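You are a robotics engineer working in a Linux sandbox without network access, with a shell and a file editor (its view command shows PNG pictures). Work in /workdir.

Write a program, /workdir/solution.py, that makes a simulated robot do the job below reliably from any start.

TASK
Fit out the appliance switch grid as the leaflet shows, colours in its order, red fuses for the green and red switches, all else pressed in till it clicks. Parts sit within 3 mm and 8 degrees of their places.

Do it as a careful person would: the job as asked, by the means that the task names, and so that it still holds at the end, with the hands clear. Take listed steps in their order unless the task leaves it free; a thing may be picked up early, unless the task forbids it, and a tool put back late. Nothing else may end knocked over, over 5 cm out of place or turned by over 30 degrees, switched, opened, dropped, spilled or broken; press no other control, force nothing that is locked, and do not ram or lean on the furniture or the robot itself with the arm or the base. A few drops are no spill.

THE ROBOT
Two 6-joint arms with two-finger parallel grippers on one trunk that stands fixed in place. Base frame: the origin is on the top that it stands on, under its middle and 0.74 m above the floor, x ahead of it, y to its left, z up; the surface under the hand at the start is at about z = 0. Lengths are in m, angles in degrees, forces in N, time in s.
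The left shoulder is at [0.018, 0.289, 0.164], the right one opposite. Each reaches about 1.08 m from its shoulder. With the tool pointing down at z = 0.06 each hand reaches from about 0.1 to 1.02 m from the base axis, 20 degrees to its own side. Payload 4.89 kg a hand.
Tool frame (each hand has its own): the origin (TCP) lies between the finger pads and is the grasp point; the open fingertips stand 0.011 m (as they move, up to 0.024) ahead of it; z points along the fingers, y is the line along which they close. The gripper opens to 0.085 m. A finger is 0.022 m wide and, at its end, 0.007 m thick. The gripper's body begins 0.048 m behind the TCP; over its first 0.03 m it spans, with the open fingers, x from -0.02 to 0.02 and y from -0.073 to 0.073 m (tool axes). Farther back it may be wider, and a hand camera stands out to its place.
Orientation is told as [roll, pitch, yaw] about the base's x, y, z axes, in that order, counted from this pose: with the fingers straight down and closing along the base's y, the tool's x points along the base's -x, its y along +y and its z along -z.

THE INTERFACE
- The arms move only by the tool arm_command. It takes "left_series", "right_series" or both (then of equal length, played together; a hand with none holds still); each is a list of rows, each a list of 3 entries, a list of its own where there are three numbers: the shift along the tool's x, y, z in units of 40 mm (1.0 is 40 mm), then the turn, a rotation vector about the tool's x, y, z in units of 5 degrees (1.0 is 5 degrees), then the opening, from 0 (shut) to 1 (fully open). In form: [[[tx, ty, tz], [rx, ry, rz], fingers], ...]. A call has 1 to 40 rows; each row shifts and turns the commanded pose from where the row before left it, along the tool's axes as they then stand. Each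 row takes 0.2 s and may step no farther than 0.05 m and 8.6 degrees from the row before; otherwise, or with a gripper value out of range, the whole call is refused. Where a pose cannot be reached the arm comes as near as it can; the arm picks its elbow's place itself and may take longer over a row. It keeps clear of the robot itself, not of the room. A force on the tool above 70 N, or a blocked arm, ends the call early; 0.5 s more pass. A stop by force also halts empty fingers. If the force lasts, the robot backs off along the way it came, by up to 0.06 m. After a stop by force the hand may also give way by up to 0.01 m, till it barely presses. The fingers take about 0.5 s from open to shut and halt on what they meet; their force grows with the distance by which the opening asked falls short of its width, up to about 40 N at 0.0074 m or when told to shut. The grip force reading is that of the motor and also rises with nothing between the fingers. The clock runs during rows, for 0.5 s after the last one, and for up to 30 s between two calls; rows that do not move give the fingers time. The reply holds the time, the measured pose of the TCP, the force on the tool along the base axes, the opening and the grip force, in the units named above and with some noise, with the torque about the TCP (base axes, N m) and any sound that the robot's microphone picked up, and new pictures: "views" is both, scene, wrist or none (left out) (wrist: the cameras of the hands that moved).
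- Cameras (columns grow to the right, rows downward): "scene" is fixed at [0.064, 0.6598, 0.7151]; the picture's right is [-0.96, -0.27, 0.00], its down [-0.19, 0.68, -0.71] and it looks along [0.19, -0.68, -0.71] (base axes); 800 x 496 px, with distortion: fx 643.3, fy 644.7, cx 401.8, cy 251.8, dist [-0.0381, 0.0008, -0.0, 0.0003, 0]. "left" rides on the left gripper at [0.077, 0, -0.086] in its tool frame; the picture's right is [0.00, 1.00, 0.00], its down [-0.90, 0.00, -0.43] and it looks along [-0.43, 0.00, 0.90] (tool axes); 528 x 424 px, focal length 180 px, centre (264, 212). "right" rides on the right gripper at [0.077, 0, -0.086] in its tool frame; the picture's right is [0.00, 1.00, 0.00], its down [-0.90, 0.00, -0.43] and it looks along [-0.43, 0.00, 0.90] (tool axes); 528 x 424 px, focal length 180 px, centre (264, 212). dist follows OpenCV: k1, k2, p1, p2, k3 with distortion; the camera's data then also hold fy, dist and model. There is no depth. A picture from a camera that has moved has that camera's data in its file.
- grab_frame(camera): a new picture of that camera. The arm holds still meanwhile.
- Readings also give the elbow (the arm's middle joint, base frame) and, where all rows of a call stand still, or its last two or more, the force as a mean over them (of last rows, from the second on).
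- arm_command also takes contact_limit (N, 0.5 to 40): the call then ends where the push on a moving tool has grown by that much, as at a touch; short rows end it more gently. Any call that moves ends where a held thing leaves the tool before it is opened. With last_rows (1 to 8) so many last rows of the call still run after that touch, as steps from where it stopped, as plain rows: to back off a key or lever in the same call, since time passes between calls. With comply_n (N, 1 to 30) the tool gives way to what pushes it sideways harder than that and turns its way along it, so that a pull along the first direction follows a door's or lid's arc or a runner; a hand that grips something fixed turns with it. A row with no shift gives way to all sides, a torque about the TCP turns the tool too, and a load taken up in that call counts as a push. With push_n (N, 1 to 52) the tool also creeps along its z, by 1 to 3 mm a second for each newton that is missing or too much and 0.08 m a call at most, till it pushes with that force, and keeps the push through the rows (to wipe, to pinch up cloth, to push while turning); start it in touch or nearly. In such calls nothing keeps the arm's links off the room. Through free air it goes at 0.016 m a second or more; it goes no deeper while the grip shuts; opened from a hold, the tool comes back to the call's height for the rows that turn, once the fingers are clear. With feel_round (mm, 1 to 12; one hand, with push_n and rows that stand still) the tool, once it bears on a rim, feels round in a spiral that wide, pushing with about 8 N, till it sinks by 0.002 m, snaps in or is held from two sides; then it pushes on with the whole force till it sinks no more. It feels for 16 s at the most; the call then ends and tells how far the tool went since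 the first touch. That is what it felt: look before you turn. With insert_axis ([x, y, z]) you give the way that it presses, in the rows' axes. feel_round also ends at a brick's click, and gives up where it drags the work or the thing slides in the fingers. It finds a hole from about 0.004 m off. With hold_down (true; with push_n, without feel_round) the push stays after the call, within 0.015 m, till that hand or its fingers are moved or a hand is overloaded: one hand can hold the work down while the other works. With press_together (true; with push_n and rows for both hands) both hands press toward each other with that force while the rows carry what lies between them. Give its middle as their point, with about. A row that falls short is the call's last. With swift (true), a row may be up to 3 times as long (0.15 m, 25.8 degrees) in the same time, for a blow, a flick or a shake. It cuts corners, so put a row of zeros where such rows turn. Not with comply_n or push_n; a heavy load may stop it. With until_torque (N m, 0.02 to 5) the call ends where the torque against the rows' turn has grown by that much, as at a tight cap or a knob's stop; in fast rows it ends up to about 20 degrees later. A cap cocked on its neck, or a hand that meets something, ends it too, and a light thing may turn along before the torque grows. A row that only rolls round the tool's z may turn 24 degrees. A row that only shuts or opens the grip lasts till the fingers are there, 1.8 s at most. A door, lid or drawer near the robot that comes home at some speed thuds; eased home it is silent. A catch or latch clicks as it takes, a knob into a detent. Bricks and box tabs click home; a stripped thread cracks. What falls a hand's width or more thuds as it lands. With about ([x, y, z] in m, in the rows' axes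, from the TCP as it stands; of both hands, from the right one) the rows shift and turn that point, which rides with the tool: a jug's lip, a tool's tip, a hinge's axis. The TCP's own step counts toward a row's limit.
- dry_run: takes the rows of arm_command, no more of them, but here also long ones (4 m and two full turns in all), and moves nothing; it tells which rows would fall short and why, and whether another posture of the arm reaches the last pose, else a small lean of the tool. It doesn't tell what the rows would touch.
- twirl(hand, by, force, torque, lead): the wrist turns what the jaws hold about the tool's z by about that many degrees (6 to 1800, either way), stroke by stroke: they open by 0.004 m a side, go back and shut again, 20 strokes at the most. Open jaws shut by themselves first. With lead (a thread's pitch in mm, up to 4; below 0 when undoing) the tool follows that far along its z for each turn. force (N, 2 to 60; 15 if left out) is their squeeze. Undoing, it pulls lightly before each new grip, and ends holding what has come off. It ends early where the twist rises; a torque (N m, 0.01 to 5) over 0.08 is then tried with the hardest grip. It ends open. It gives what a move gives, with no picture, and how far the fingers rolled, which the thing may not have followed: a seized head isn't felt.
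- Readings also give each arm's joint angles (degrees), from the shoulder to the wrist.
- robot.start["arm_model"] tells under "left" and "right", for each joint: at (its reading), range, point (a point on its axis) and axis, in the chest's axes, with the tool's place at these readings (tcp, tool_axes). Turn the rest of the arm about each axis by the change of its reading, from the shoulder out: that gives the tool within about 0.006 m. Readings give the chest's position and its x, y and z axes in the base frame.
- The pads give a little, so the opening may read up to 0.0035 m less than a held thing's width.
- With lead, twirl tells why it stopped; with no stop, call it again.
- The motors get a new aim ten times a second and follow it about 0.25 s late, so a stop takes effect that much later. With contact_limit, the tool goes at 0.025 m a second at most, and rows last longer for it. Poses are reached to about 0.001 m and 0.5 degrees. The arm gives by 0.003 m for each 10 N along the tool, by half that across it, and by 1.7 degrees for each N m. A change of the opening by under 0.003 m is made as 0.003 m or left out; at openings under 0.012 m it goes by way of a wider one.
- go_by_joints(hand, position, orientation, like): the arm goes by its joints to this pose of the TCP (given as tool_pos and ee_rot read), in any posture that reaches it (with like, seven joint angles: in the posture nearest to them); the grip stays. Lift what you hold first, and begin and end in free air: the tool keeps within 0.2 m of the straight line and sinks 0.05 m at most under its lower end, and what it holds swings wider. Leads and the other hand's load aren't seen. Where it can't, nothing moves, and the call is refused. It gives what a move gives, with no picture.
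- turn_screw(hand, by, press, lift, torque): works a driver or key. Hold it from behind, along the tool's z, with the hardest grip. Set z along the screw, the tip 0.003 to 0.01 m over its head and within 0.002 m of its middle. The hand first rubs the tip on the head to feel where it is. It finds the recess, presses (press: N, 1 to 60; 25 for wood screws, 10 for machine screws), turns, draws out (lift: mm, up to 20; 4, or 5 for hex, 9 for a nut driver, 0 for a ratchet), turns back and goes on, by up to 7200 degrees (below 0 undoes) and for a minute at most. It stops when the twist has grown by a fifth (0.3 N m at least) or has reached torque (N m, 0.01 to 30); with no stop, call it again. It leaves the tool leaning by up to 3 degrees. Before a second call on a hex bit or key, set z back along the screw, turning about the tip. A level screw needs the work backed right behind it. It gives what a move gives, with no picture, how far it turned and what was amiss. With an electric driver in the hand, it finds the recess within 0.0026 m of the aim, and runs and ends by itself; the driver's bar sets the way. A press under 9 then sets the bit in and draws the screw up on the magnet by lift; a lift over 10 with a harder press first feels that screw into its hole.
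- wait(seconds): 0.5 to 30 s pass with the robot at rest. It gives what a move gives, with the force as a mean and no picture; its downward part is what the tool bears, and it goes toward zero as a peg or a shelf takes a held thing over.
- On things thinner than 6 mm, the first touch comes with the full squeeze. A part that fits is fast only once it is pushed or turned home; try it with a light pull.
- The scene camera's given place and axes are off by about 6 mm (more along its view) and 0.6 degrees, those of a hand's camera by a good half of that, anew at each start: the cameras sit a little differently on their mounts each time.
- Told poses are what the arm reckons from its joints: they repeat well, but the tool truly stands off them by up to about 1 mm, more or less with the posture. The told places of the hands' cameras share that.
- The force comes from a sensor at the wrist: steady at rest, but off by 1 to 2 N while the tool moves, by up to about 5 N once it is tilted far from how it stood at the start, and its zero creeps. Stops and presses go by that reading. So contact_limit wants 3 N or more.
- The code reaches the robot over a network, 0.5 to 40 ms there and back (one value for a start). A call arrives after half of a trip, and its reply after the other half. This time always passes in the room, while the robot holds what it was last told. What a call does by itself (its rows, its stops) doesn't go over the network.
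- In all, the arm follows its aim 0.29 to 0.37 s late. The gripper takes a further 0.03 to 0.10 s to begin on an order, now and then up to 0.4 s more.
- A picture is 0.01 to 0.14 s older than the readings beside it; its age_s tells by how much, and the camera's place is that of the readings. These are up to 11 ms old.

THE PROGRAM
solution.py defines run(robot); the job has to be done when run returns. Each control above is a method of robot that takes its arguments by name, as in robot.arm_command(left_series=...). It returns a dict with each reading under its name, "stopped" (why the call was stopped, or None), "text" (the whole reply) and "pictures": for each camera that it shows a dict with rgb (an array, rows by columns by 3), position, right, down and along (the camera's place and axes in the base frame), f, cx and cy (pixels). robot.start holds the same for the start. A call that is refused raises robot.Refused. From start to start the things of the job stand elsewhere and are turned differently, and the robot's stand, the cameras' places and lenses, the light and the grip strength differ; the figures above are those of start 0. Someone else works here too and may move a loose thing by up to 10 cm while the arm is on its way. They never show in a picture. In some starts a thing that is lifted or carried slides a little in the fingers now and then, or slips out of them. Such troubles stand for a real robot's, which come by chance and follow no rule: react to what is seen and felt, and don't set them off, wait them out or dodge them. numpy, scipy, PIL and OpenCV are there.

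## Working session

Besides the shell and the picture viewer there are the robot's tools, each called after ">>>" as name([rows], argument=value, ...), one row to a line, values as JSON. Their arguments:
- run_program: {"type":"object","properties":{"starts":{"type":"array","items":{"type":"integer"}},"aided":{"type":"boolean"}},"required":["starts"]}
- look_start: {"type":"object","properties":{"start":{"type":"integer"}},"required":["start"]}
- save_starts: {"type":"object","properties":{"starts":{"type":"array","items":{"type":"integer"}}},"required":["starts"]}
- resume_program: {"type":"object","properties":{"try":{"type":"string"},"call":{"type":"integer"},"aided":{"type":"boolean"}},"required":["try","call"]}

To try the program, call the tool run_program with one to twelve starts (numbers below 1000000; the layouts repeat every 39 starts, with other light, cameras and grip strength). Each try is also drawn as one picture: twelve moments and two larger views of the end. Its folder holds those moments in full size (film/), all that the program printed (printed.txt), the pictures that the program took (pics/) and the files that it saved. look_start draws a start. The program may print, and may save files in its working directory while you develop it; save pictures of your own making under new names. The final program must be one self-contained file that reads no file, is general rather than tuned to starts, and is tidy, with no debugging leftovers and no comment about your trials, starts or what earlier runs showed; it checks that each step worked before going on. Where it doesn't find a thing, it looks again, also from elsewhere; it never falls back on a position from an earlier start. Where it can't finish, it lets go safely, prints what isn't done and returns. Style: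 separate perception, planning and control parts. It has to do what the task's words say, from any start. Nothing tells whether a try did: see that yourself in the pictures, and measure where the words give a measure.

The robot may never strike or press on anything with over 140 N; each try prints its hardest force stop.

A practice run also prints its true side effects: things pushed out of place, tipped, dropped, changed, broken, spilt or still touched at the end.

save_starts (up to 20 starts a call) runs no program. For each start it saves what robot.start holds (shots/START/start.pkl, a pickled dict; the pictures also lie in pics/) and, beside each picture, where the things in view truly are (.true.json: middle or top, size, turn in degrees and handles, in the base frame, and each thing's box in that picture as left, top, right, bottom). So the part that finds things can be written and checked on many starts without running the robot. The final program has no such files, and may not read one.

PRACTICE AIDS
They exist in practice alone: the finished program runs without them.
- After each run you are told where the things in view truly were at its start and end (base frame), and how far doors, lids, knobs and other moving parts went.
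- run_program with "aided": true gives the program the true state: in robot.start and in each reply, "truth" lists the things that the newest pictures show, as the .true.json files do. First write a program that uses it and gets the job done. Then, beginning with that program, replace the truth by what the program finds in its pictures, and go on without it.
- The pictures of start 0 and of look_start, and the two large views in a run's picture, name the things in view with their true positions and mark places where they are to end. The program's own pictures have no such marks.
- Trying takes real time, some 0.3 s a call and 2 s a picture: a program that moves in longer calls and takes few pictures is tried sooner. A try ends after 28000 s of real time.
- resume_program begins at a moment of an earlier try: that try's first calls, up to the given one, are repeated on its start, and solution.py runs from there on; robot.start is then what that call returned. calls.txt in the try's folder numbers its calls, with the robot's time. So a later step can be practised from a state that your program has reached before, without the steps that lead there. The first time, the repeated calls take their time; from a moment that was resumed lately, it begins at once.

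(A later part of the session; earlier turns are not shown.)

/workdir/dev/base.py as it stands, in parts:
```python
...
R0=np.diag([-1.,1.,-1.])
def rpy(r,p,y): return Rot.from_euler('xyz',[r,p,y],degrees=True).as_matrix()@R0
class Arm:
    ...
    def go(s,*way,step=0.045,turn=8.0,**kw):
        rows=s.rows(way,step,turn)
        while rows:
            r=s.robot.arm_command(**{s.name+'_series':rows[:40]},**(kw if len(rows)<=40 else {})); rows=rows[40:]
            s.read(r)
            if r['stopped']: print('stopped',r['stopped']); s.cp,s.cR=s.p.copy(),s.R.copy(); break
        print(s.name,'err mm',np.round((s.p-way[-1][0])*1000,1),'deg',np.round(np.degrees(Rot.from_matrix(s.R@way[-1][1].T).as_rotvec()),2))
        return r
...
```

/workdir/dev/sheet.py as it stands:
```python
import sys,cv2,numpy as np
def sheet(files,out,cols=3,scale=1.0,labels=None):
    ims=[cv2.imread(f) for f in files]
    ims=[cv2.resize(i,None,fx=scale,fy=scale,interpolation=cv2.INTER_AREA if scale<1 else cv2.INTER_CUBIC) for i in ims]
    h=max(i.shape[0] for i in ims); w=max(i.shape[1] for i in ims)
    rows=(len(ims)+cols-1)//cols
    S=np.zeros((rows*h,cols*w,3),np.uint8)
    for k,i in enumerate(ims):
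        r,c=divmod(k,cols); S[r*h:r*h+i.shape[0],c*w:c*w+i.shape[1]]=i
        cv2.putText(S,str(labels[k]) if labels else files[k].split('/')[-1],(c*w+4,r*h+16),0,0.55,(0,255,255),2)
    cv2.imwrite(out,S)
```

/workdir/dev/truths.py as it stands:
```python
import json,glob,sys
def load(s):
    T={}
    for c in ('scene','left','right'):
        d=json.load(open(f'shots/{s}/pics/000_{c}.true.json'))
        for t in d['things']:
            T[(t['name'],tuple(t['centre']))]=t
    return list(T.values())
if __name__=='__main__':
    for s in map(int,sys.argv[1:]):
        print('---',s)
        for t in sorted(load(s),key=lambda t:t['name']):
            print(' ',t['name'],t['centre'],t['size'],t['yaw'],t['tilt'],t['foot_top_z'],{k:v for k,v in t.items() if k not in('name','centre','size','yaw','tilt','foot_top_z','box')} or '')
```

View /workdir/view/b.png

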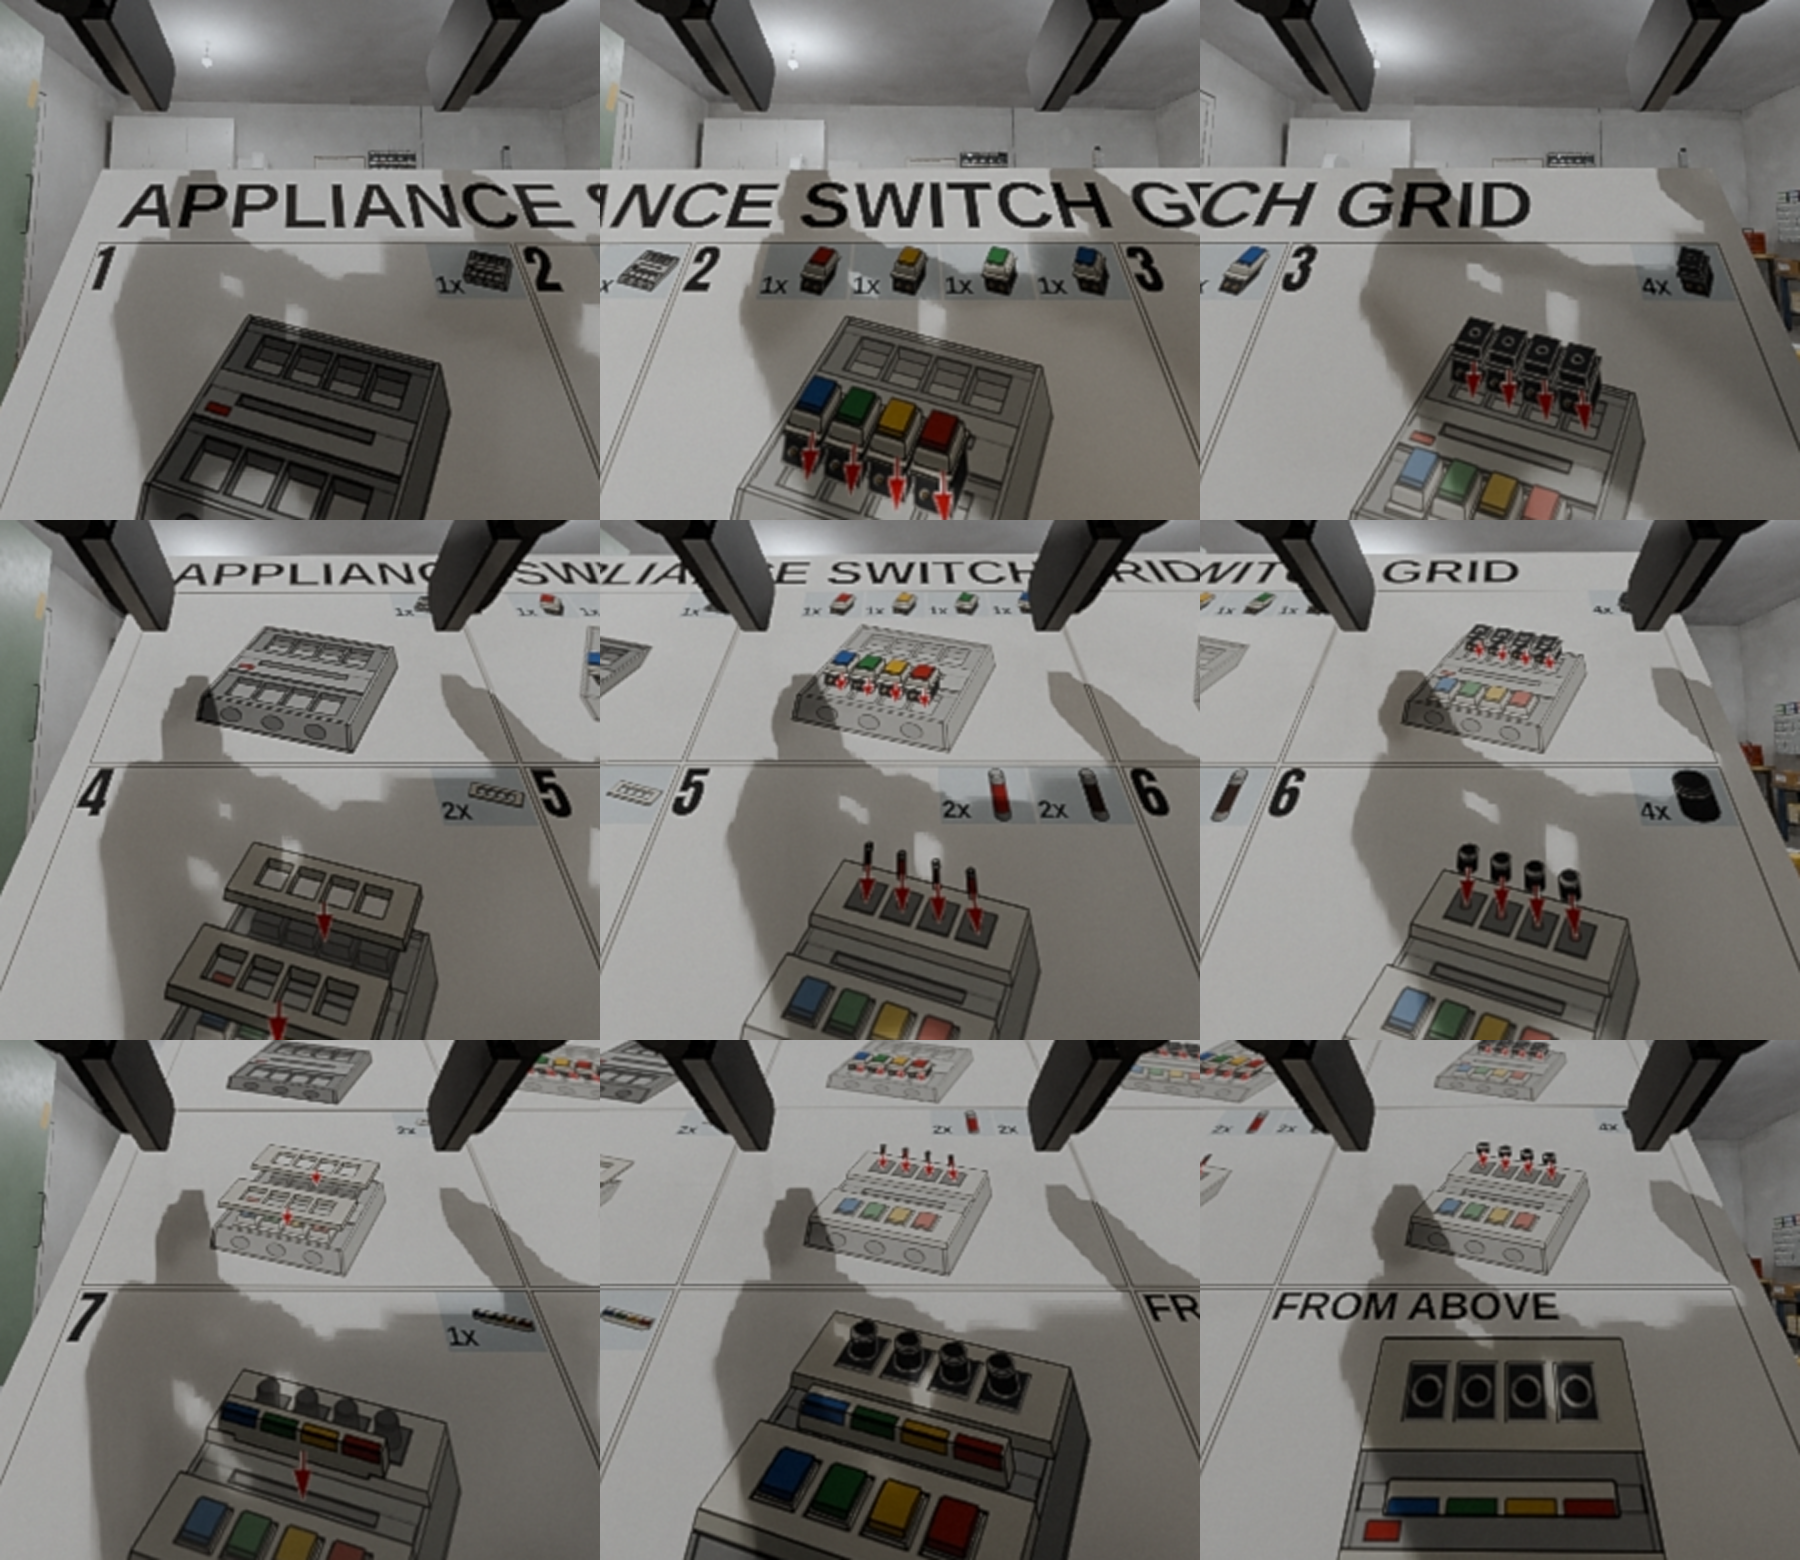

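View /workdir/view/c.png

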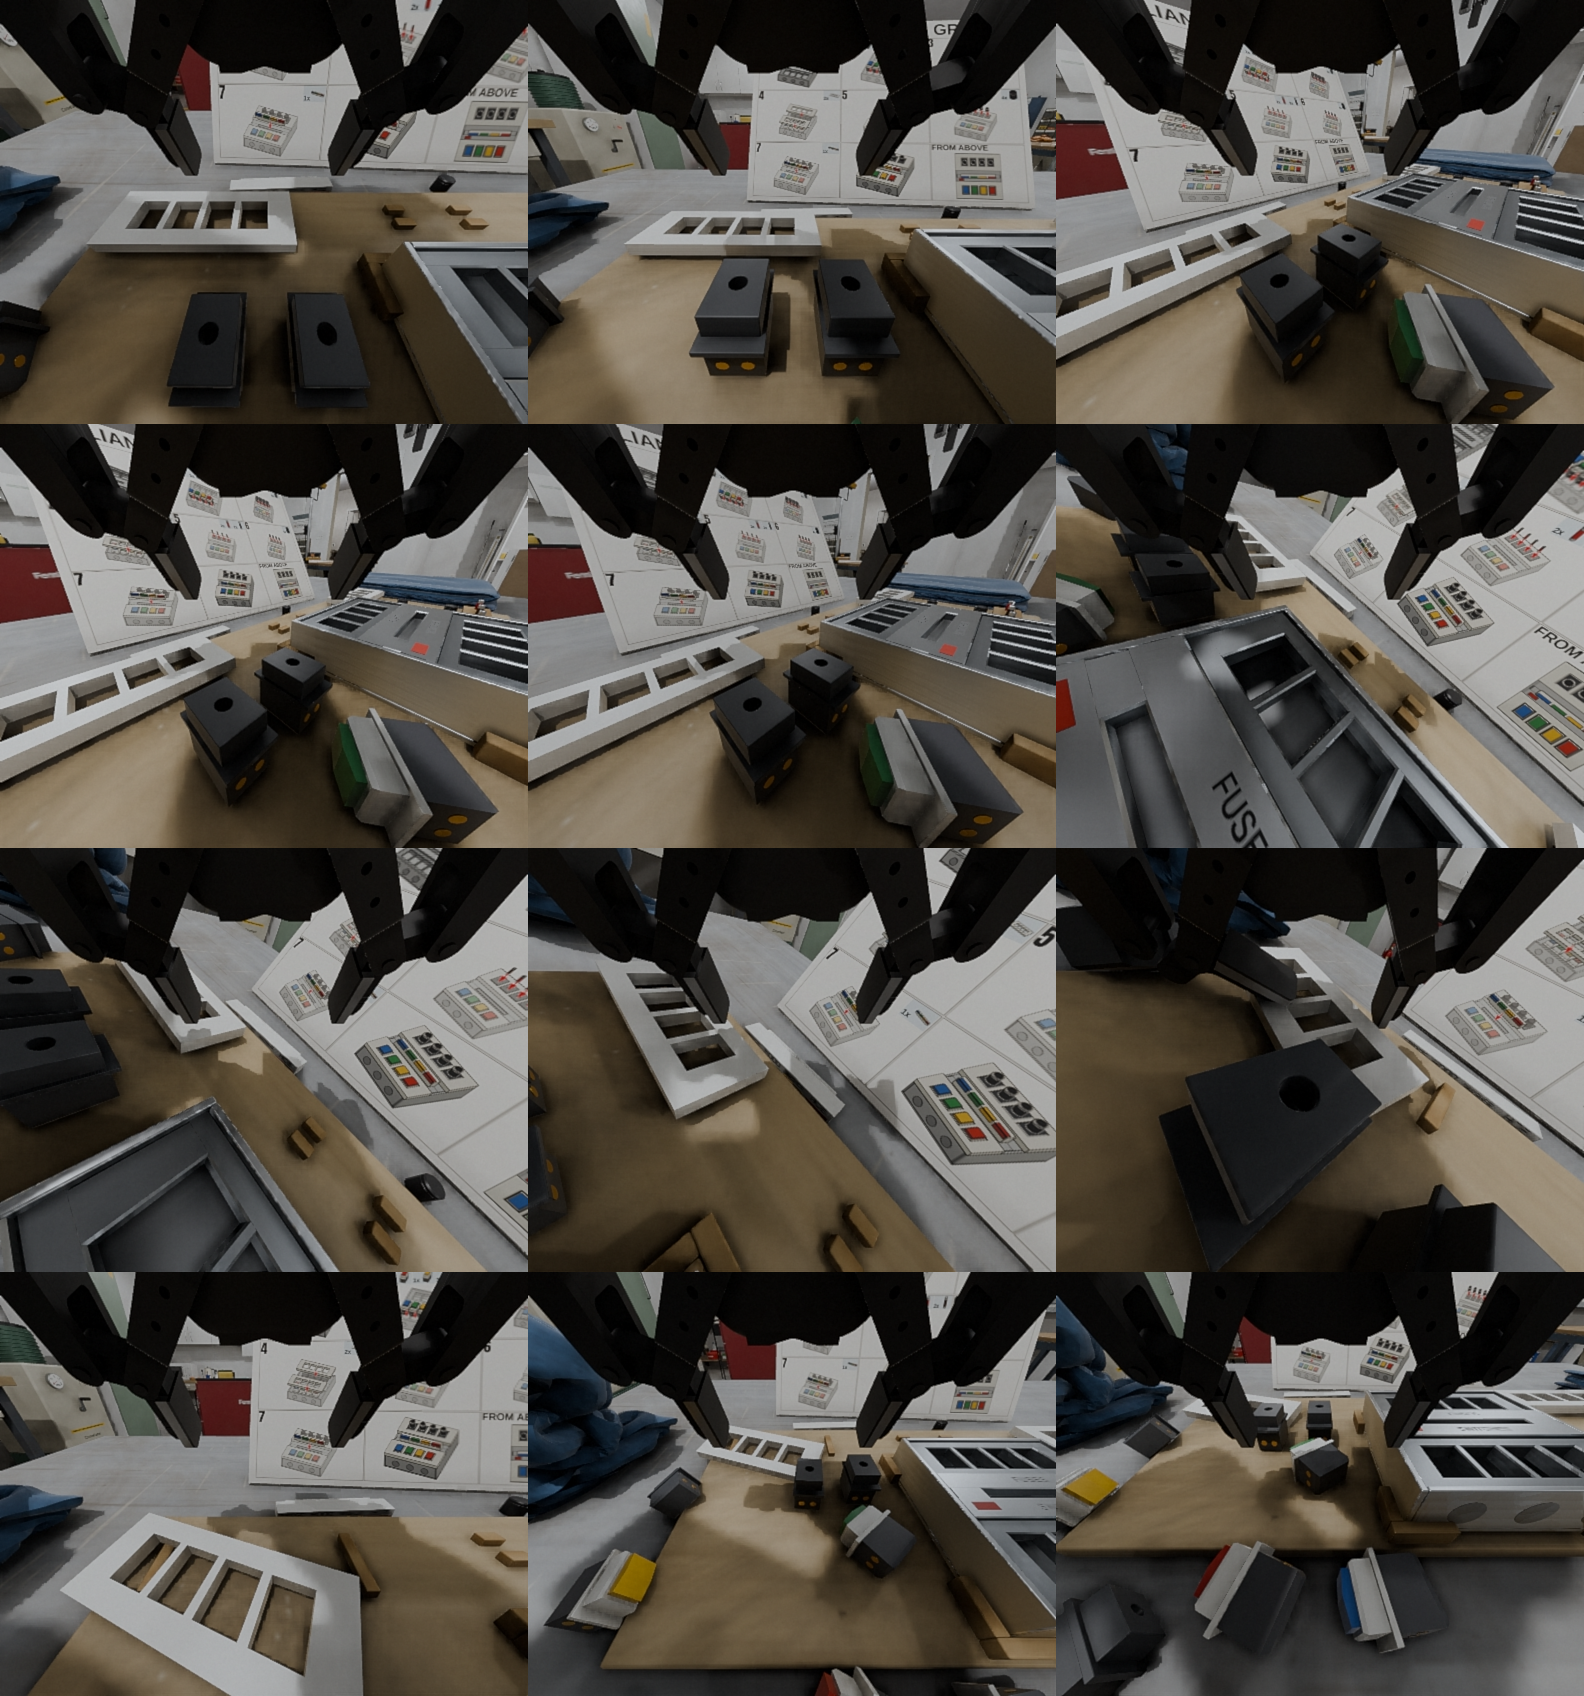

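View /workdir/view/d.png

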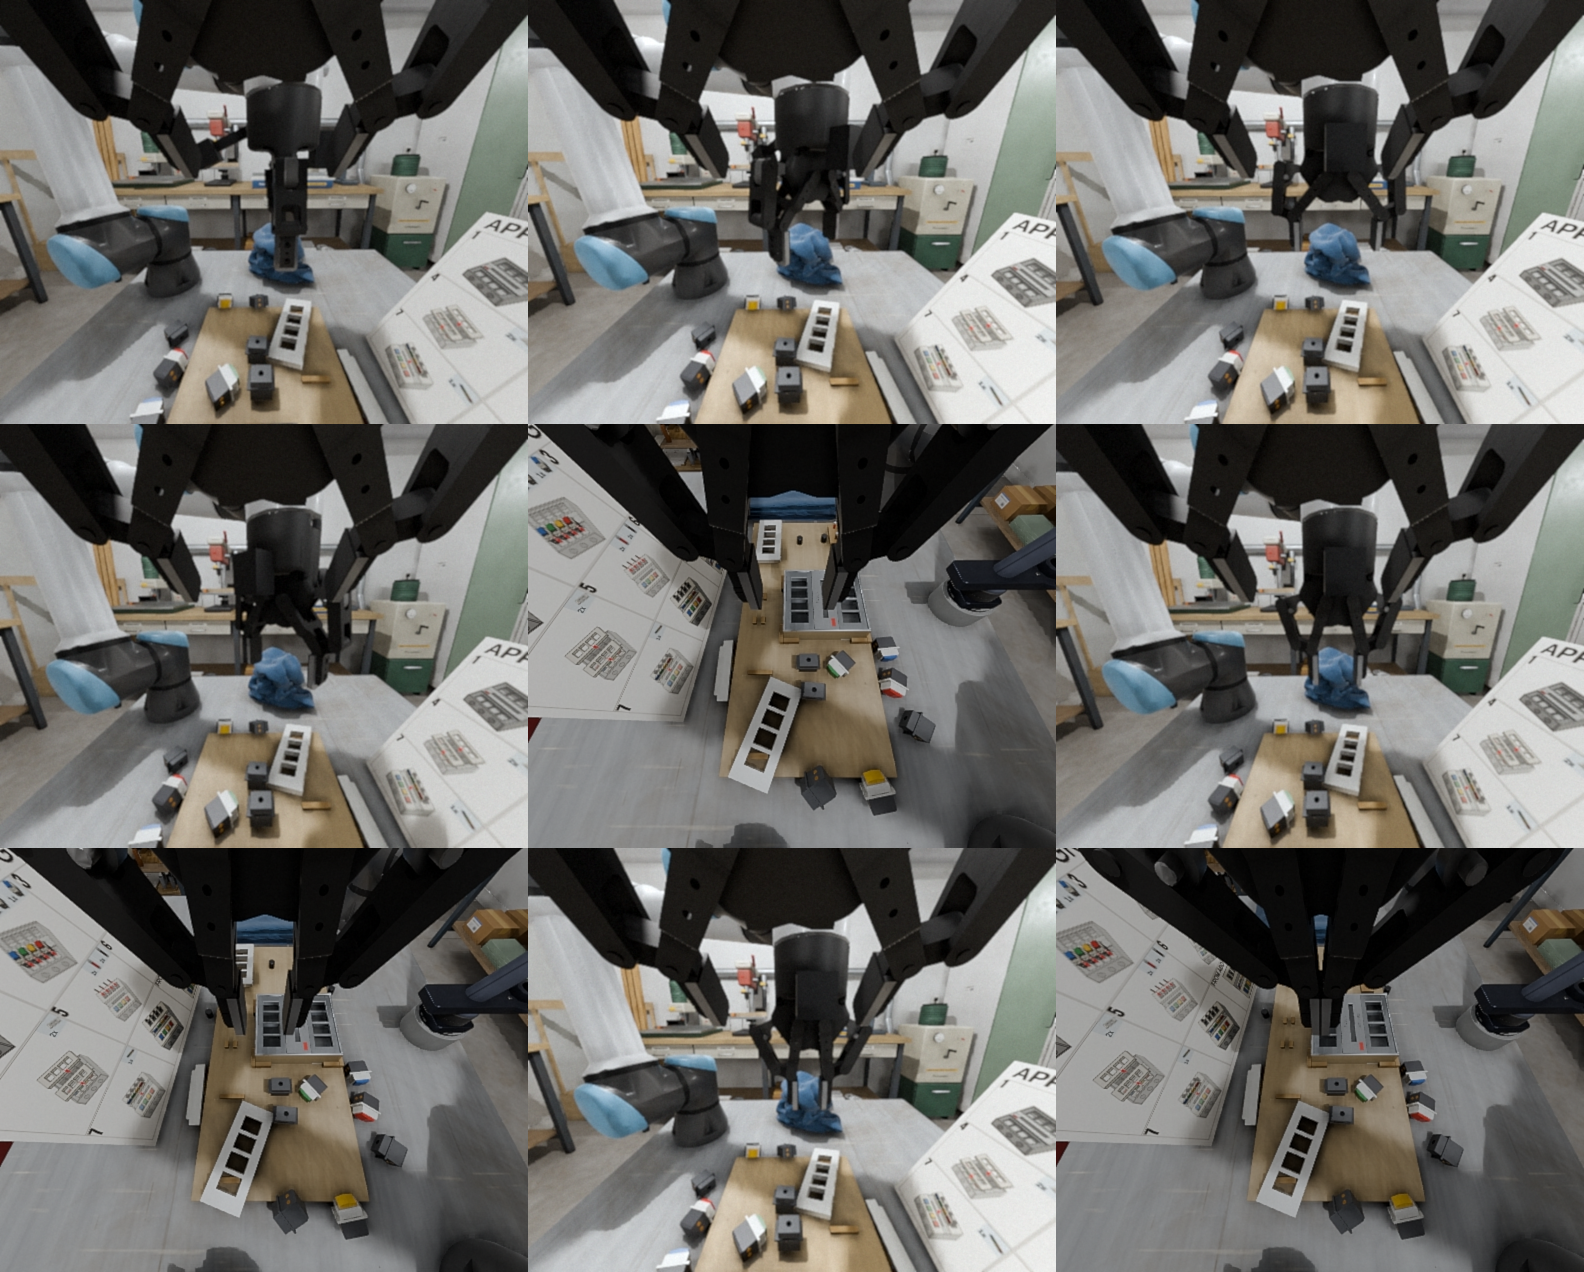

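```bash
cd /workdir; cat > dev/layout.py <<'E'
import sys,json,pickle; sys.path.insert(0,'/workdir/dev')
import numpy as np,cv2
from truths import load
ims=[]
A=np.full((700,1100,3),255,np.uint8)
def P(x,y): return (int(600-y*1000),int(650-x*1000))
for s in range(39):
    T=load(s); d=pickle.load(open(f'shots/{s}/start.pkl','rb'))
    f=[t['centre'] for t in T if t['name'].endswith(' fuse')]
    pl=[t['centre'] for t in T if t['name']=='cover plate']
    if pl: b=(max(pl,key=lambda c:c[1])[0]-0.12,max(c[1] for c in pl)-0.2)
    elif f: b=(f[0][0]+0.05,max(c[1] for c in f)+0.125)
    am=d['arm_model']; L=d['pictures']['left']; R=d['pictures']['right']
    print(s,np.round(b,3),len(T),'base',am['left']['point'][0],am['right']['point'][0],d['chest position'],'f',L['f'],R['f'],L.get('dist'),L['cx'],L['cy'],np.round(d['pictures']['scene']['position'],2),d['left_tool_pos'][2])
    for t in T:
        c=t['centre']; n=t['name']
        col=(0,0,255) if n.endswith('switch') else (0,0,0) if n=='fuse holder' else (255,0,0) if n=='fuse cap' else (0,160,0) if n=='name strip' else (180,180,180)
        cv2.circle(A,P(c[0],c[1]),4,col,-1 if t.get('tilt') else 1)
for y in (0.42,-0.42): cv2.circle(A,P(0.06,y),75,(0,0,0))
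for x in np.arange(0,0.7,0.1): cv2.line(A,P(x,-0.5),P(x,0.6),(220,220,220))
for y in np.arange(-0.5,0.6,0.1): cv2.line(A,P(0,y),P(0.65,y),(220,220,220))
cv2.imwrite('view/a.png',A)
E
python3 dev/layout.py
```

```text
0 [ 0.29 -0.04] 16 base [0.06, 0.42, 0.0] [0.06, -0.42, 0.0] [0.0002, -0.0001, 0.1642] f 180.2 180.2 None 264.0 212.0 [0.06 0.66 0.72] 0.2988
1 [0.29 0.01] 16 base [0.06, 0.42, 0.0] [0.06, -0.42, 0.0] [-0.0001, -0.0001, 0.1639] f 180.2 180.2 None 264.0 212.0 [-0.18 -0.02  1.4 ] 0.3197
2 [0.29 0.11] 16 base [0.06, 0.42, 0.0] [0.06, -0.42, 0.0] [0.0001, -0.0001, 0.1639] f 180.2 180.2 None 264.0 212.0 [0.1  0.88 0.72] 0.3381
3 [0.29 0.01] 16 base [0.06, 0.42, 0.0] [0.06, -0.42, 0.0] [-0.0001, -0.0001, 0.1641] f 180.2 180.2 None 264.0 212.0 [0.03 0.74 0.69] 0.288
4 [0.29 0.01] 16 base [0.06, 0.42, 0.0] [0.06, -0.42, 0.0] [-0.0, -0.0002, 0.164] f 180.2 180.2 None 264.0 212.0 [0.14 0.67 0.74] 0.3495
5 [0.29 0.01] 16 base [0.06, 0.42, 0.0] [0.06, -0.42, 0.0] [-0.0001, -0.0, 0.1639] f 180.2 180.2 None 264.0 212.0 [0.21 0.77 0.7 ] 0.2964
6 [0.24 0.06] 16 base [0.06, 0.42, 0.0] [0.06, -0.42, 0.0] [-0.0001, 0.0002, 0.164] f 180.2 180.2 None 264.0 212.0 [-0.32 -0.36  0.88] 0.3084
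7 [ 0.29 -0.04] 16 base [0.06, 0.42, 0.0] [0.06, -0.42, 0.0] [-0.0001, -0.0002, 0.164] f 180.2 180.2 None 264.0 212.0 [ 0.18 -0.84  0.48] 0.2864
8 [0.24 0.11] 16 base [0.06, 0.42, 0.0] [0.06, -0.42, 0.0] [0.0, 0.0001, 0.1641] f 180.2 180.2 None 264.0 212.0 [-0.06  0.06  1.13] 0.3686
9 [0.29 0.11] 16 base [0.06, 0.42, 0.0] [0.06, -0.42, 0.0] [-0.0, -0.0, 0.164] f 180.2 180.2 None 264.0 212.0 [-0.04 -0.17  1.38] 0.324
10 [0.29 0.01] 16 base [0.06, 0.42, 0.0] [0.06, -0.42, 0.0] [-0.0, 0.0001, 0.1642] f 180.2 180.2 None 264.0 212.0 [ 0.04 -0.22  1.02] 0.2854
11 [0.29 0.01] 16 base [0.06, 0.42, 0.0] [0.06, -0.42, 0.0] [-0.0001, 0.0001, 0.1639] f 180.2 180.2 None 264.0 212.0 [0.01 0.69 0.6 ] 0.2949
12 [0.29 0.06] 16 base [0.06, 0.42, 0.0] [0.06, -0.42, 0.0] [-0.0002, -0.0, 0.1638] f 180.2 180.2 None 264.0 212.0 [0.11 0.8  0.62] 0.2936
13 [ 0.29 -0.04] 16 base [0.06, 0.42, 0.0] [0.06, -0.42, 0.0] [-0.0, 0.0, 0.1639] f 180.2 180.2 None 264.0 212.0 [0.17 0.72 0.68] 0.2817
14 [0.29 0.01] 16 base [0.06, 0.42, 0.0] [0.06, -0.42, 0.0] [0.0001, 0.0001, 0.1639] f 180.2 180.2 None 264.0 212.0 [0.07 0.22 1.04] 0.3641
15 [0.29 0.01] 16 base [0.06, 0.42, 0.0] [0.06, -0.42, 0.0] [-0.0, -0.0, 0.1641] f 180.2 180.2 None 264.0 212.0 [ 0.09 -0.75  0.54] 0.3635
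16 [ 0.29 -0.04] 16 base [0.06, 0.42, 0.0] [0.06, -0.42, 0.0] [0.0001, -0.0001, 0.1639] f 180.2 180.2 None 264.0 212.0 [-0.01  0.69  0.66] 0.3465
17 [0.29 0.01] 16 base [0.06, 0.42, 0.0] [0.06, -0.42, 0.0] [0.0002, -0.0001, 0.164] f 180.2 180.2 None 264.0 212.0 [0.07 0.78 0.69] 0.2858
18 [0.29 0.06] 16 base [0.06, 0.42, 0.0] [0.06, -0.42, 0.0] [0.0001, 0.0, 0.164] f 180.2 180.2 None 264.0 212.0 [0.23 0.88 0.54] 0.3576
19 [0.29 0.01] 16 base [0.06, 0.42, 0.0] [0.06, -0.42, 0.0] [-0.0001, 0.0, 0.1639] f 180.2 180.2 None 264.0 212.0 [ 0.09 -0.66  0.69] 0.2968
20 [ 0.29 -0.04] 16 base [0.06, 0.42, 0.0] [0.06, -0.42, 0.0] [0.0, -0.0001, 0.1639] f 180.2 180.2 None 264.0 212.0 [0.15 0.75 0.64] 0.3249
21 [0.29 0.01] 16 base [0.06, 0.42, 0.0] [0.06, -0.42, 0.0] [0.0001, 0.0001, 0.164] f 180.2 180.2 None 264.0 212.0 [0.27 0.68 0.74] 0.2714
22 [ 0.29 -0.04] 16 base [0.06, 0.42, 0.0] [0.06, -0.42, 0.0] [-0.0001, 0.0, 0.1639] f 180.2 180.2 None 264.0 212.0 [ 0.   -0.67  0.7 ] 0.3572
23 [0.29 0.01] 16 base [0.06, 0.42, 0.0] [0.06, -0.42, 0.0] [-0.0, -0.0002, 0.164] f 180.2 180.2 None 264.0 212.0 [ 0.08 -0.78  0.51] 0.3316
24 [0.29 0.01] 16 base [0.06, 0.42, 0.0] [0.06, -0.42, 0.0] [-0.0001, -0.0, 0.1639] f 180.2 180.2 None 264.0 212.0 [0.15 0.81 0.53] 0.3583
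25 [0.24 0.06] 16 base [0.06, 0.42, 0.0] [0.06, -0.42, 0.0] [-0.0, 0.0, 0.164] f 180.2 180.2 None 264.0 212.0 [-0.2   0.73  0.76] 0.2709
26 [0.29 0.01] 16 base [0.06, 0.42, 0.0] [0.06, -0.42, 0.0] [-0.0, 0.0001, 0.164] f 180.2 180.2 None 264.0 212.0 [ 0.1  -0.21  1.01] 0.2882
27 [ 0.29 -0.04] 16 base [0.06, 0.42, 0.0] [0.06, -0.42, 0.0] [-0.0, -0.0, 0.164] f 180.2 180.2 None 264.0 212.0 [-0.07 -0.07  1.43] 0.2931
28 [0.29 0.01] 16 base [0.06, 0.42, 0.0] [0.06, -0.42, 0.0] [-0.0, -0.0002, 0.164] f 180.2 180.2 None 264.0 212.0 [0.15 0.12 1.04] 0.294
29 [0.29 0.01] 16 base [0.06, 0.42, 0.0] [0.06, -0.42, 0.0] [-0.0001, 0.0, 0.1638] f 180.2 180.2 None 264.0 212.0 [ 0.14 -0.62  0.72] 0.2834
30 [0.29 0.11] 16 base [0.06, 0.42, 0.0] [0.06, -0.42, 0.0] [-0.0, 0.0002, 0.1639] f 180.2 180.2 None 264.0 212.0 [ 0.05 -0.61  0.63] 0.3664
31 [0.29 0.01] 16 base [0.06, 0.42, 0.0] [0.06, -0.42, 0.0] [-0.0001, 0.0001, 0.1641] f 180.2 180.2 None 264.0 212.0 [-0.02 -0.64  0.69] 0.3396
32 [0.29 0.06] 16 base [0.06, 0.42, 0.0] [0.06, -0.42, 0.0] [-0.0001, 0.0001, 0.1641] f 180.2 180.2 None 264.0 212.0 [ 0.12 -0.63  0.63] 0.2981
33 [0.29 0.01] 16 base [0.06, 0.42, 0.0] [0.06, -0.42, 0.0] [0.0001, 0.0, 0.1642] f 180.2 180.2 None 264.0 212.0 [ 0.08 -0.63  0.67] 0.2995
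34 [0.24 0.06] 16 base [0.06, 0.42, 0.0] [0.06, -0.42, 0.0] [-0.0, -0.0, 0.1641] f 180.2 180.2 None 264.0 212.0 [ 0.04 -0.1   1.1 ] 0.343
35 [ 0.29 -0.04] 16 base [0.06, 0.42, 0.0] [0.06, -0.42, 0.0] [0.0001, -0.0, 0.1641] f 180.2 180.2 None 264.0 212.0 [ 0.15 -0.82  0.55] 0.2848
36 [0.24 0.06] 16 base [0.06, 0.42, 0.0] [0.06, -0.42, 0.0] [0.0002, 0.0001, 0.164] f 180.2 180.2 None 264.0 212.0 [ 0.03 -0.12  1.09] 0.2712
37 [ 0.29 -0.04] 16 base [0.06, 0.42, 0.0] [0.06, -0.42, 0.0] [0.0, 0.0002, 0.1642] f 180.2 180.2 None 264.0 212.0 [0.12 0.04 1.04] 0.3187
38 [0.29 0.01] 16 base [0.06, 0.42, 0.0] [0.06, -0.42, 0.0] [0.0, -0.0001, 0.1639] f 180.2 180.2 None 264.0 212.0 [0.06 0.06 1.11] 0.306
```

View /workdir/view/a.png

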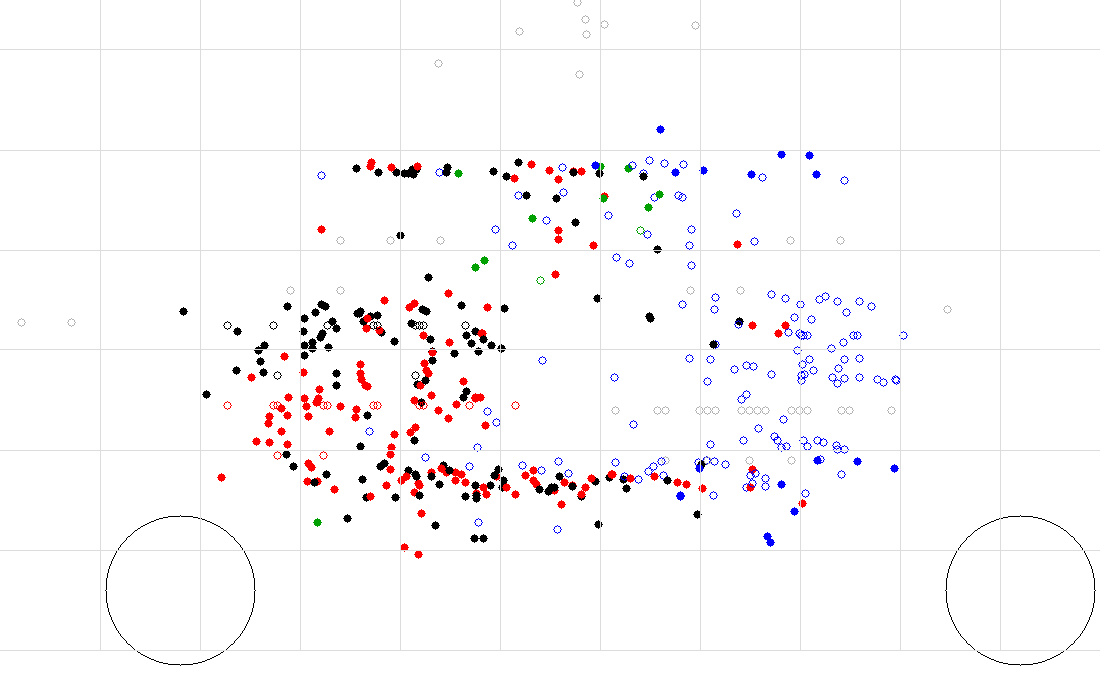

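```bash
cd /workdir; cat > dev/kin.py <<'E'
import numpy as np
from scipy.spatial.transform import Rotation as Rot
Z=np.array([0,0,1.]); B=np.array([0.06,0.42,0.164]); A2,A3,E,D4,D5,D6=0.425,0.392,0.007,0.134,0.1,0.242
M=np.array([1,-1,1.])
def fk(q,side):
    q1,q2,q3,q4,q5,q6=np.radians(q)
    u=np.array([np.cos(q1),-np.sin(q1),0]); w=np.array([-np.sin(q1),-np.cos(q1),0])
    el=B+A2*(np.sin(q2)*u+np.cos(q2)*Z); w1=el+A3*(np.sin(q2+q3)*u+np.cos(q2+q3)*Z)
    ph=q2+q3-q4; d=np.cos(ph)*u-np.sin(ph)*Z; n=-np.sin(ph)*u-np.cos(ph)*Z
    w3=w1+D4*w+D5*d; z=n*np.sin(q5)+w*np.cos(q5)
    x=-d*np.cos(q6)+np.cross(z,d)*np.sin(q6)
    p=w3+D6*z
    if side=='right': p,x,z=p*M,x*M,z*M
    return p,np.column_stack([x,np.cross(z,x),z])
def ik(p,R,side):
    x,z=R[:,0],R[:,2]; p=np.array(p,float)
    if side=='right': p,x,z=p*M,x*M,z*M
    c=p-D6*z-B; r=np.hypot(c[0],c[1])
    q1=np.arctan2(-c[1],c[0])-np.arcsin(D4/r)
    u=np.array([np.cos(q1),-np.sin(q1),0]); w=np.array([-np.sin(q1),-np.cos(q1),0])
    q5=np.arccos(z@w); ph=np.arctan2(-z@u,-z[2]); d=np.cos(ph)*u-np.sin(ph)*Z
    t=c-D5*d; a,h=t@u,t[2]
    q3=np.arccos((a*a+h*h-A2**2-A3**2)/(2*A2*A3)); q2=np.arctan2(a,h)-np.arctan2(A3*np.sin(q3),A2+A3*np.cos(q3))
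    q6=np.arctan2(x@np.cross(z,d),-x@d)
    return np.degrees([q1,q2,q3,q2+q3-ph,q5,q6])
E
python3 - <<'E'
import sys,pickle; sys.path.insert(0,'/workdir/dev')
from kin import *; from base import rpy
for s in range(4):
    d=pickle.load(open(f'/workdir/shots/{s}/start.pkl','rb'))
    for h in ('left','right'):
        q=np.delete(d['arm_model'][h]['at'],2); p,R=fk(q,h)
        print(np.round((p-d[h+'_tool_pos'])*1000,1),np.round(np.degrees(Rot.from_matrix(R@rpy(*d[h+'_ee_rot']).T).as_rotvec()),2),np.round(ik(p,R,h)-q,3))
print(ik([0.5082, 0.0005, 0.2498],rpy(0.1,-27.4,0.1),'left'))
R=rpy(0,-40,-43.6); print(ik(np.array([0.325,0.21,0.11])-rpy(0,-40,-90)@[0.077,0,-0.086]+[0.0301,0.0329,0],R,'left'))
E
cat dev/base.py dev/kin.py > solution.py; cat >> solution.py <<'E'
def dry(robot,A,p,R):
    rv=Rot.from_matrix(A.R.T@R).as_rotvec()
    r=robot.dry_run(**{A.name+'_series':[[list(A.R.T@(np.array(p)-A.p)/0.04),list(np.degrees(rv)/5),1.0]]})
    print(p,np.round(ik(p,R,A.name)),{k:v for k,v in r.items()})
def run(robot):
    L=Arm(robot,'left'); R=Arm(robot,'right')
    dry(robot,L,(0.35,0.15,0.1),rpy(0,0,0))
    dry(robot,L,(0.325,0.095,0.104),rpy(0,-40,-90))
    dry(robot,L,(0.2,0.25,0.03),rpy(0,0,0))
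    dry(robot,L,(0.1,0.0,0.03),rpy(0,0,0))
    dry(robot,R,(0.17,0.38,0.03),rpy(0,0,0))
    dry(robot,R,(0.35,0.0,-0.05),rpy(0,0,0))
    dry(robot,R,(0.6,0.0,0.05),rpy(0,0,0))
    r=L.go(((0.40,0.15,0.30),rpy(0,0,0)))
    r=L.go(((0.2,0.25,0.15),rpy(0,0,0)))
    print(r['text'], r['stopped'])
    L.cp,L.cR=L.p,L.R
    L.go(((0.40,0.15,0.30),rpy(0,0,0)))
    p,Q=fk([50,-35,90,55,90,0],'left')
    r=robot.go_by_joints(hand='left',position=list(p),orientation=list(Rot.from_matrix(Q@R0.T).as_euler('xyz',degrees=True)),like=[50,-35,0,90,55,90,0])
    print(r['text'])
    robot.grab_frame(camera='scene')
    R.go(((0.45,-0.1,0.45),rpy(0,0,0)),((0.45,-0.1,0.45),rpy(0,-40,90)),((0.45,-0.1,0.45),rpy(0,-40,165)),views='wrist')
    print(R.last['text'])
E
```

```text
[ 0.   0.  -0.1] [0.03 0.   0.01] [-0. -0.  0.  0.  0.  0.]
[-0.1  0.2  0. ] [-0.04  0.    0.02] [-0. -0.  0.  0.  0. -0.]
[-0.1 -0.2  0. ] [ 0.01  0.05 -0.01] [-0.  0.  0.  0.  0. -0.]
[ 0.  -0.1  0.2] [ 0.04 -0.05 -0.  ] [0. 0. 0. 0. 0. 0.]
[ 0.1 -0.3  0.2] [-0.01  0.05 -0.05] [-0. -0.  0.  0.  0. -0.]
[ 0.1 -0.1  0.3] [-0.05  0.05  0.02] [0. 0. 0. 0. 0. 0.]
[0.1 0.1 0. ] [-0.01  0.    0.06] [0. 0. 0. 0. 0. 0.]
[ 0.4  0.1 -0.1] [-0.01 -0.03 -0.  ] [-0.  0.  0.  0.  0. -0.]
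[ 36.86921181   9.45393501 104.11562602 136.00816231 106.14991931
  33.76963674]
[ 14.12514943   1.15201768 159.08190532 196.38191838  71.56200725
 -23.4108419 ]
```

>>> run_program(starts=[1])

```text
start 1: the program ran to its end; ended at 14 s after 13 calls; force stops 0; side effects: none; picture: runs/006_start1/film.png
truly, at the start (base frame, m): blue fridge switch middle [0.174, 0.104, 0.013], turned -84.0 degrees; fuse holder middle [0.325, 0.135, 0.031], turned -90.0 degrees; fuse cap middle [0.189, -0.114, 0.009], turned 170.0 degrees; green hood switch middle [0.269, 0.137, 0.025], turned -141.0 degrees; fuse holder middle [0.325, 0.181, 0.031], turned -90.0 degrees; fuse cap middle [0.477, -0.043, 0.009], turned -71.0 degrees; yellow washer switch middle [0.235, 0.313, 0.02], turned 87.0 degrees; fuse holder middle [0.153, 0.234, 0.012], turned 143.0 degrees; fuse cap middle [0.27, -0.201, 0.021], turned 126.0 degrees; red hob switch middle [0.178, 0.169, 0.018], turned 176.0 degrees; fuse holder middle [0.319, 0.297, 0.024], turned -153.0 degrees; fuse cap middle [0.333, -0.194, 0.021], turned 122.0 degrees; cover plate middle [0.41, 0.21, 0.024], turned -90.0 degrees; cover plate middle [0.41, -0.19, 0.024], turned -90.0 degrees; name strip middle [0.477, 0.142, 0.007], turned -87.0 degrees; switch grid leaflet middle [0.616, 0.014, 0.133], turned -93.0 degrees
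truly, at the end (base frame, m): blue fridge switch middle [0.174, 0.104, 0.013], turned -84.0 degrees; fuse holder middle [0.325, 0.135, 0.031], turned -90.0 degrees; fuse cap middle [0.189, -0.114, 0.009], turned 170.0 degrees; green hood switch middle [0.269, 0.137, 0.025], turned -141.0 degrees; fuse holder middle [0.325, 0.181, 0.031], turned -90.0 degrees; fuse cap middle [0.477, -0.043, 0.009], turned -71.0 degrees; yellow washer switch middle [0.235, 0.313, 0.02], turned 87.0 degrees; fuse holder middle [0.153, 0.234, 0.012], turned 143.0 degrees; fuse cap middle [0.27, -0.201, 0.021], turned 126.0 degrees; red hob switch middle [0.178, 0.169, 0.018], turned 176.0 degrees; fuse holder middle [0.319, 0.297, 0.024], turned -153.0 degrees; fuse cap middle [0.333, -0.194, 0.021], turned 122.0 degrees; cover plate middle [0.41, 0.21, 0.024], turned -90.0 degrees; cover plate middle [0.41, -0.19, 0.024], turned -90.0 degrees; name strip middle [0.477, 0.142, 0.007], turned -87.0 degrees; switch grid leaflet middle [0.616, 0.014, 0.133], turned -93.0 degrees
text': 'every row is in reach', 'every row is in reach': '', 'pictures': {}}
left err mm [-0.4 -0.6  0. ] deg [0.1 0.  0. ]
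left err mm [-0.2 -0.3 -0.2] deg [-0.1 -0.1 -0. ]
clock: 4.2
left_tool_pos: [0.1998, 0.2497, 0.1498]
left_ee_rot: [-0.1, -0.1, 0.0]
left_ft_force: [0.1, -0.6, 0.2]
left_ft_torque: [0.11, 0.0, 0.01]
left_finger_gap: 0.0852
left_finger_force: 0.1
left_joint angles: [13.1, -47.5, 0.0, 146.2, 98.9, 89.9, 13.1]
left_elbow: [-0.247, 0.484, 0.451]
right_tool_pos: [0.5417, -0.1456, 0.3181]
right_ee_rot: [0.1, 0.1, 0.0]
right_ft_force: [-0.2, 0.6, 0.4]
right_ft_torque: [-0.08, -0.03, 0.0]
right_finger_gap: 0.0852
right_finger_force: 0.1
right_joint angles: [15.6, 6.3, 0.0, 87.5, 93.7, 89.9, 15.6]
right_elbow: [0.1031, -0.4009, 0.5859]
left joints allow a turn about the tool's z of: [180.0, -160.0]
chest position: [-0.0001, -0.0001, 0.1639]
chest axes: [[1.0, 0.0001, 0.0], [-0.0001, 1.0, 0.0], [0.0, 0.0, 1.0]] None
left err mm [ 1.2 -0.2 -0.7] deg [ 0.1  0.2 -0. ]
clock: 7.6
left_tool_pos: [0.0705, 0.1985, 0.4949]
left_ee_rot: [0.2, -0.6, -49.9]
left_ft_force: [0.1, -0.2, -0.2]
left_ft_torque: [0.04, 0.02, 0.01]
left_finger_gap: 0.0852
left_finger_force: 0.0
left_joint angles: [50.4, -35.3, 0.0, 90.2, 55.5, 90.2, 0.5]
left_elbow: [-0.102, 0.605, 0.511]
right_tool_pos: [0.5415, -0.1454, 0.3182]
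right_ee_rot: [0.0, 0.1, 0.0]
right_ft_force: [0.1, 0.0, -0.2]
right_ft_torque: [0.01, 0.03, 0.0]
right_finger_gap: 0.0852
right_finger_force: 0.0
right_joint angles: [15.7, 6.3, 0.0, 87.5, 93.8, 89.9, 15.6]
right_elbow: [0.103, -0.4, 0.5862]
chest position: [-0.0002, 0.0, 0.1639]
chest axes: [[1.0, 0.0001, 0.0], [-0.0001, 1.0, 0.0], [0.0, 0.0, 1.0]]
right err mm [-0.5  0.1  0. ] deg [0.1  0.08 0.14]
clock: 13.6
left_tool_pos: [0.0707, 0.1984, 0.4949]
left_ee_rot: [0.2, 0.0, -49.9]
left_ft_force: [0.4, -0.3, 0.1]
left_ft_torque: [0.07, 0.05, 0.01]
left_finger_gap: 0.0852
left_finger_force: 0.0
left_joint angles: [50.3, -35.0, 0.0, 90.0, 55.0, 90.2, 0.4]
left_elbow: [-0.1009, 0.6031, 0.5119]
right_tool_pos: [0.4495, -0.0999, 0.45]
right_ee_rot: [-0.1, -40.1, 165.2]
right_ft_force: [2.4, 0.9, 0.0]
right_ft_torque: [-0.13, 0.23, 0.09]
right_finger_gap: 0.0852
right_finger_force: 0.1
right_joint angles: [14.7, 19.6, 0.0, 51.0, 34.4, 71.5, -156.6]
right_elbow: [0.1959, -0.377, 0.5641]
right joints allow a turn about the tool's z of: [330.0, -10.0]
chest position: [-0.0001, -0.0001, 0.1639]
chest axes: [[1.0, 0.0001, 0.0], [-0.0001, 1.0, 0.0], [0.0, 0.0, 1.0]]
```

```bash
cd /workdir; head -12 runs/006_start1/printed.txt | cut -c1-900; ls runs/006_start1/pics; python3 -c "
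import sys,glob; sys.path.insert(0,'dev')
from sheet import sheet
sheet(sorted(glob.glob('runs/006_start1/pics/*.png'))[3:],'view/a.png',2,1.0)"
```

```text
(0.35, 0.15, 0.1) [ 23.  -4. 133. 129.  90.  23.] {'stopped': None, 'text': 'every row is in reach', 'every row is in reach': '', 'pictures': {}}
(0.325, 0.095, 0.104) [  7.  -8. 149. 147.  50. -80.] {'stopped': None, 'text': 'every row is in reach', 'every row is in reach': '', 'pictures': {}}
(0.2, 0.25, 0.03) [ 13. -32. 162. 130.  90.  13.] {'stopped': None, 'text': "left hand would fall short: row 1 (row 1: the arm would meet the robot's body; short by 0.034 m and 0.0 degrees; no clear posture reaches the last pose from here; it does with the tool turned by [0.0, 15.0, 0.0] degrees about the base axes)", 'left hand would fall short': "row 1 (row 1: the arm would meet the robot's body; short by 0.034 m and 0.0 degrees; no clear posture reaches the last pose from here; it does with the tool turned by [0.0, 15.0, 0.0] degrees about the base axes)", 'pictures': {}}
(0.1, 0.0, 0.03) [ 66.   9. 134. 143.  90.  66.] {'stopped': None, 'text': "left hand would fall short: row 1 (row 1: the arm would meet the robot's body; short by 0.011 m and 0.0 degrees; no clear posture reaches the last pose from here; it does with the tool turned by [-11.0, 11.0, 0.0] degrees about the base axes)", 'left hand would fall short': "row 1 (row 1: the arm would meet the robot's body; short by 0.011 m and 0.0 degrees; no clear posture reaches the last pose from here; it does with the tool turned by [-11.0, 11.0, 0.0] degrees about the base axes)", 'pictures': {}}
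(0.17, 0.38, 0.03) [ 73.  52.  61. 113.  90.  73.] {'stopped': None, 'text': 'right hand would fall short: row 1 (row 1: the arm would meet the other arm; short by 0.187 m and 0.0 degrees; no clear posture reaches the last pose from here)', 'right hand would fall short': 'row 1 (row 1: the arm would meet the other arm; short by 0.187 m and 0.0 degrees; no clear posture reaches the last pose from here)', 'pictures': {}}
(0.35, 0.0, -0.05) [ 40.  29. 123. 151.  90.  40.] {'stopped': None, 'text': 'every row is in reach', 'every row is in reach': '', 'pictures': {}}
(0.6, 0.0, 0.05) [ 27.  35.  89. 124.  90.  27.] {'stopped': None, 'text': 'every row is in reach', 'every row is in reach': '', 'pictures': {}}
left err mm [-0.4 -0.6  0. ] deg [0.1 0.  0. ]
left err mm [-0.2 -0.3 -0.2] deg [-0.1 -0.1 -0. ]
clock: 4.2
left_tool_pos: [0.1998, 0.2497, 0.1498]
left_ee_rot: [-0.1, -0.1, 0.0]
000_left.json
000_left.png
000_right.json
000_right.png
000_scene.json
000_scene.png
013_scene.json
013_scene.png
014_right.json
014_right.png
```

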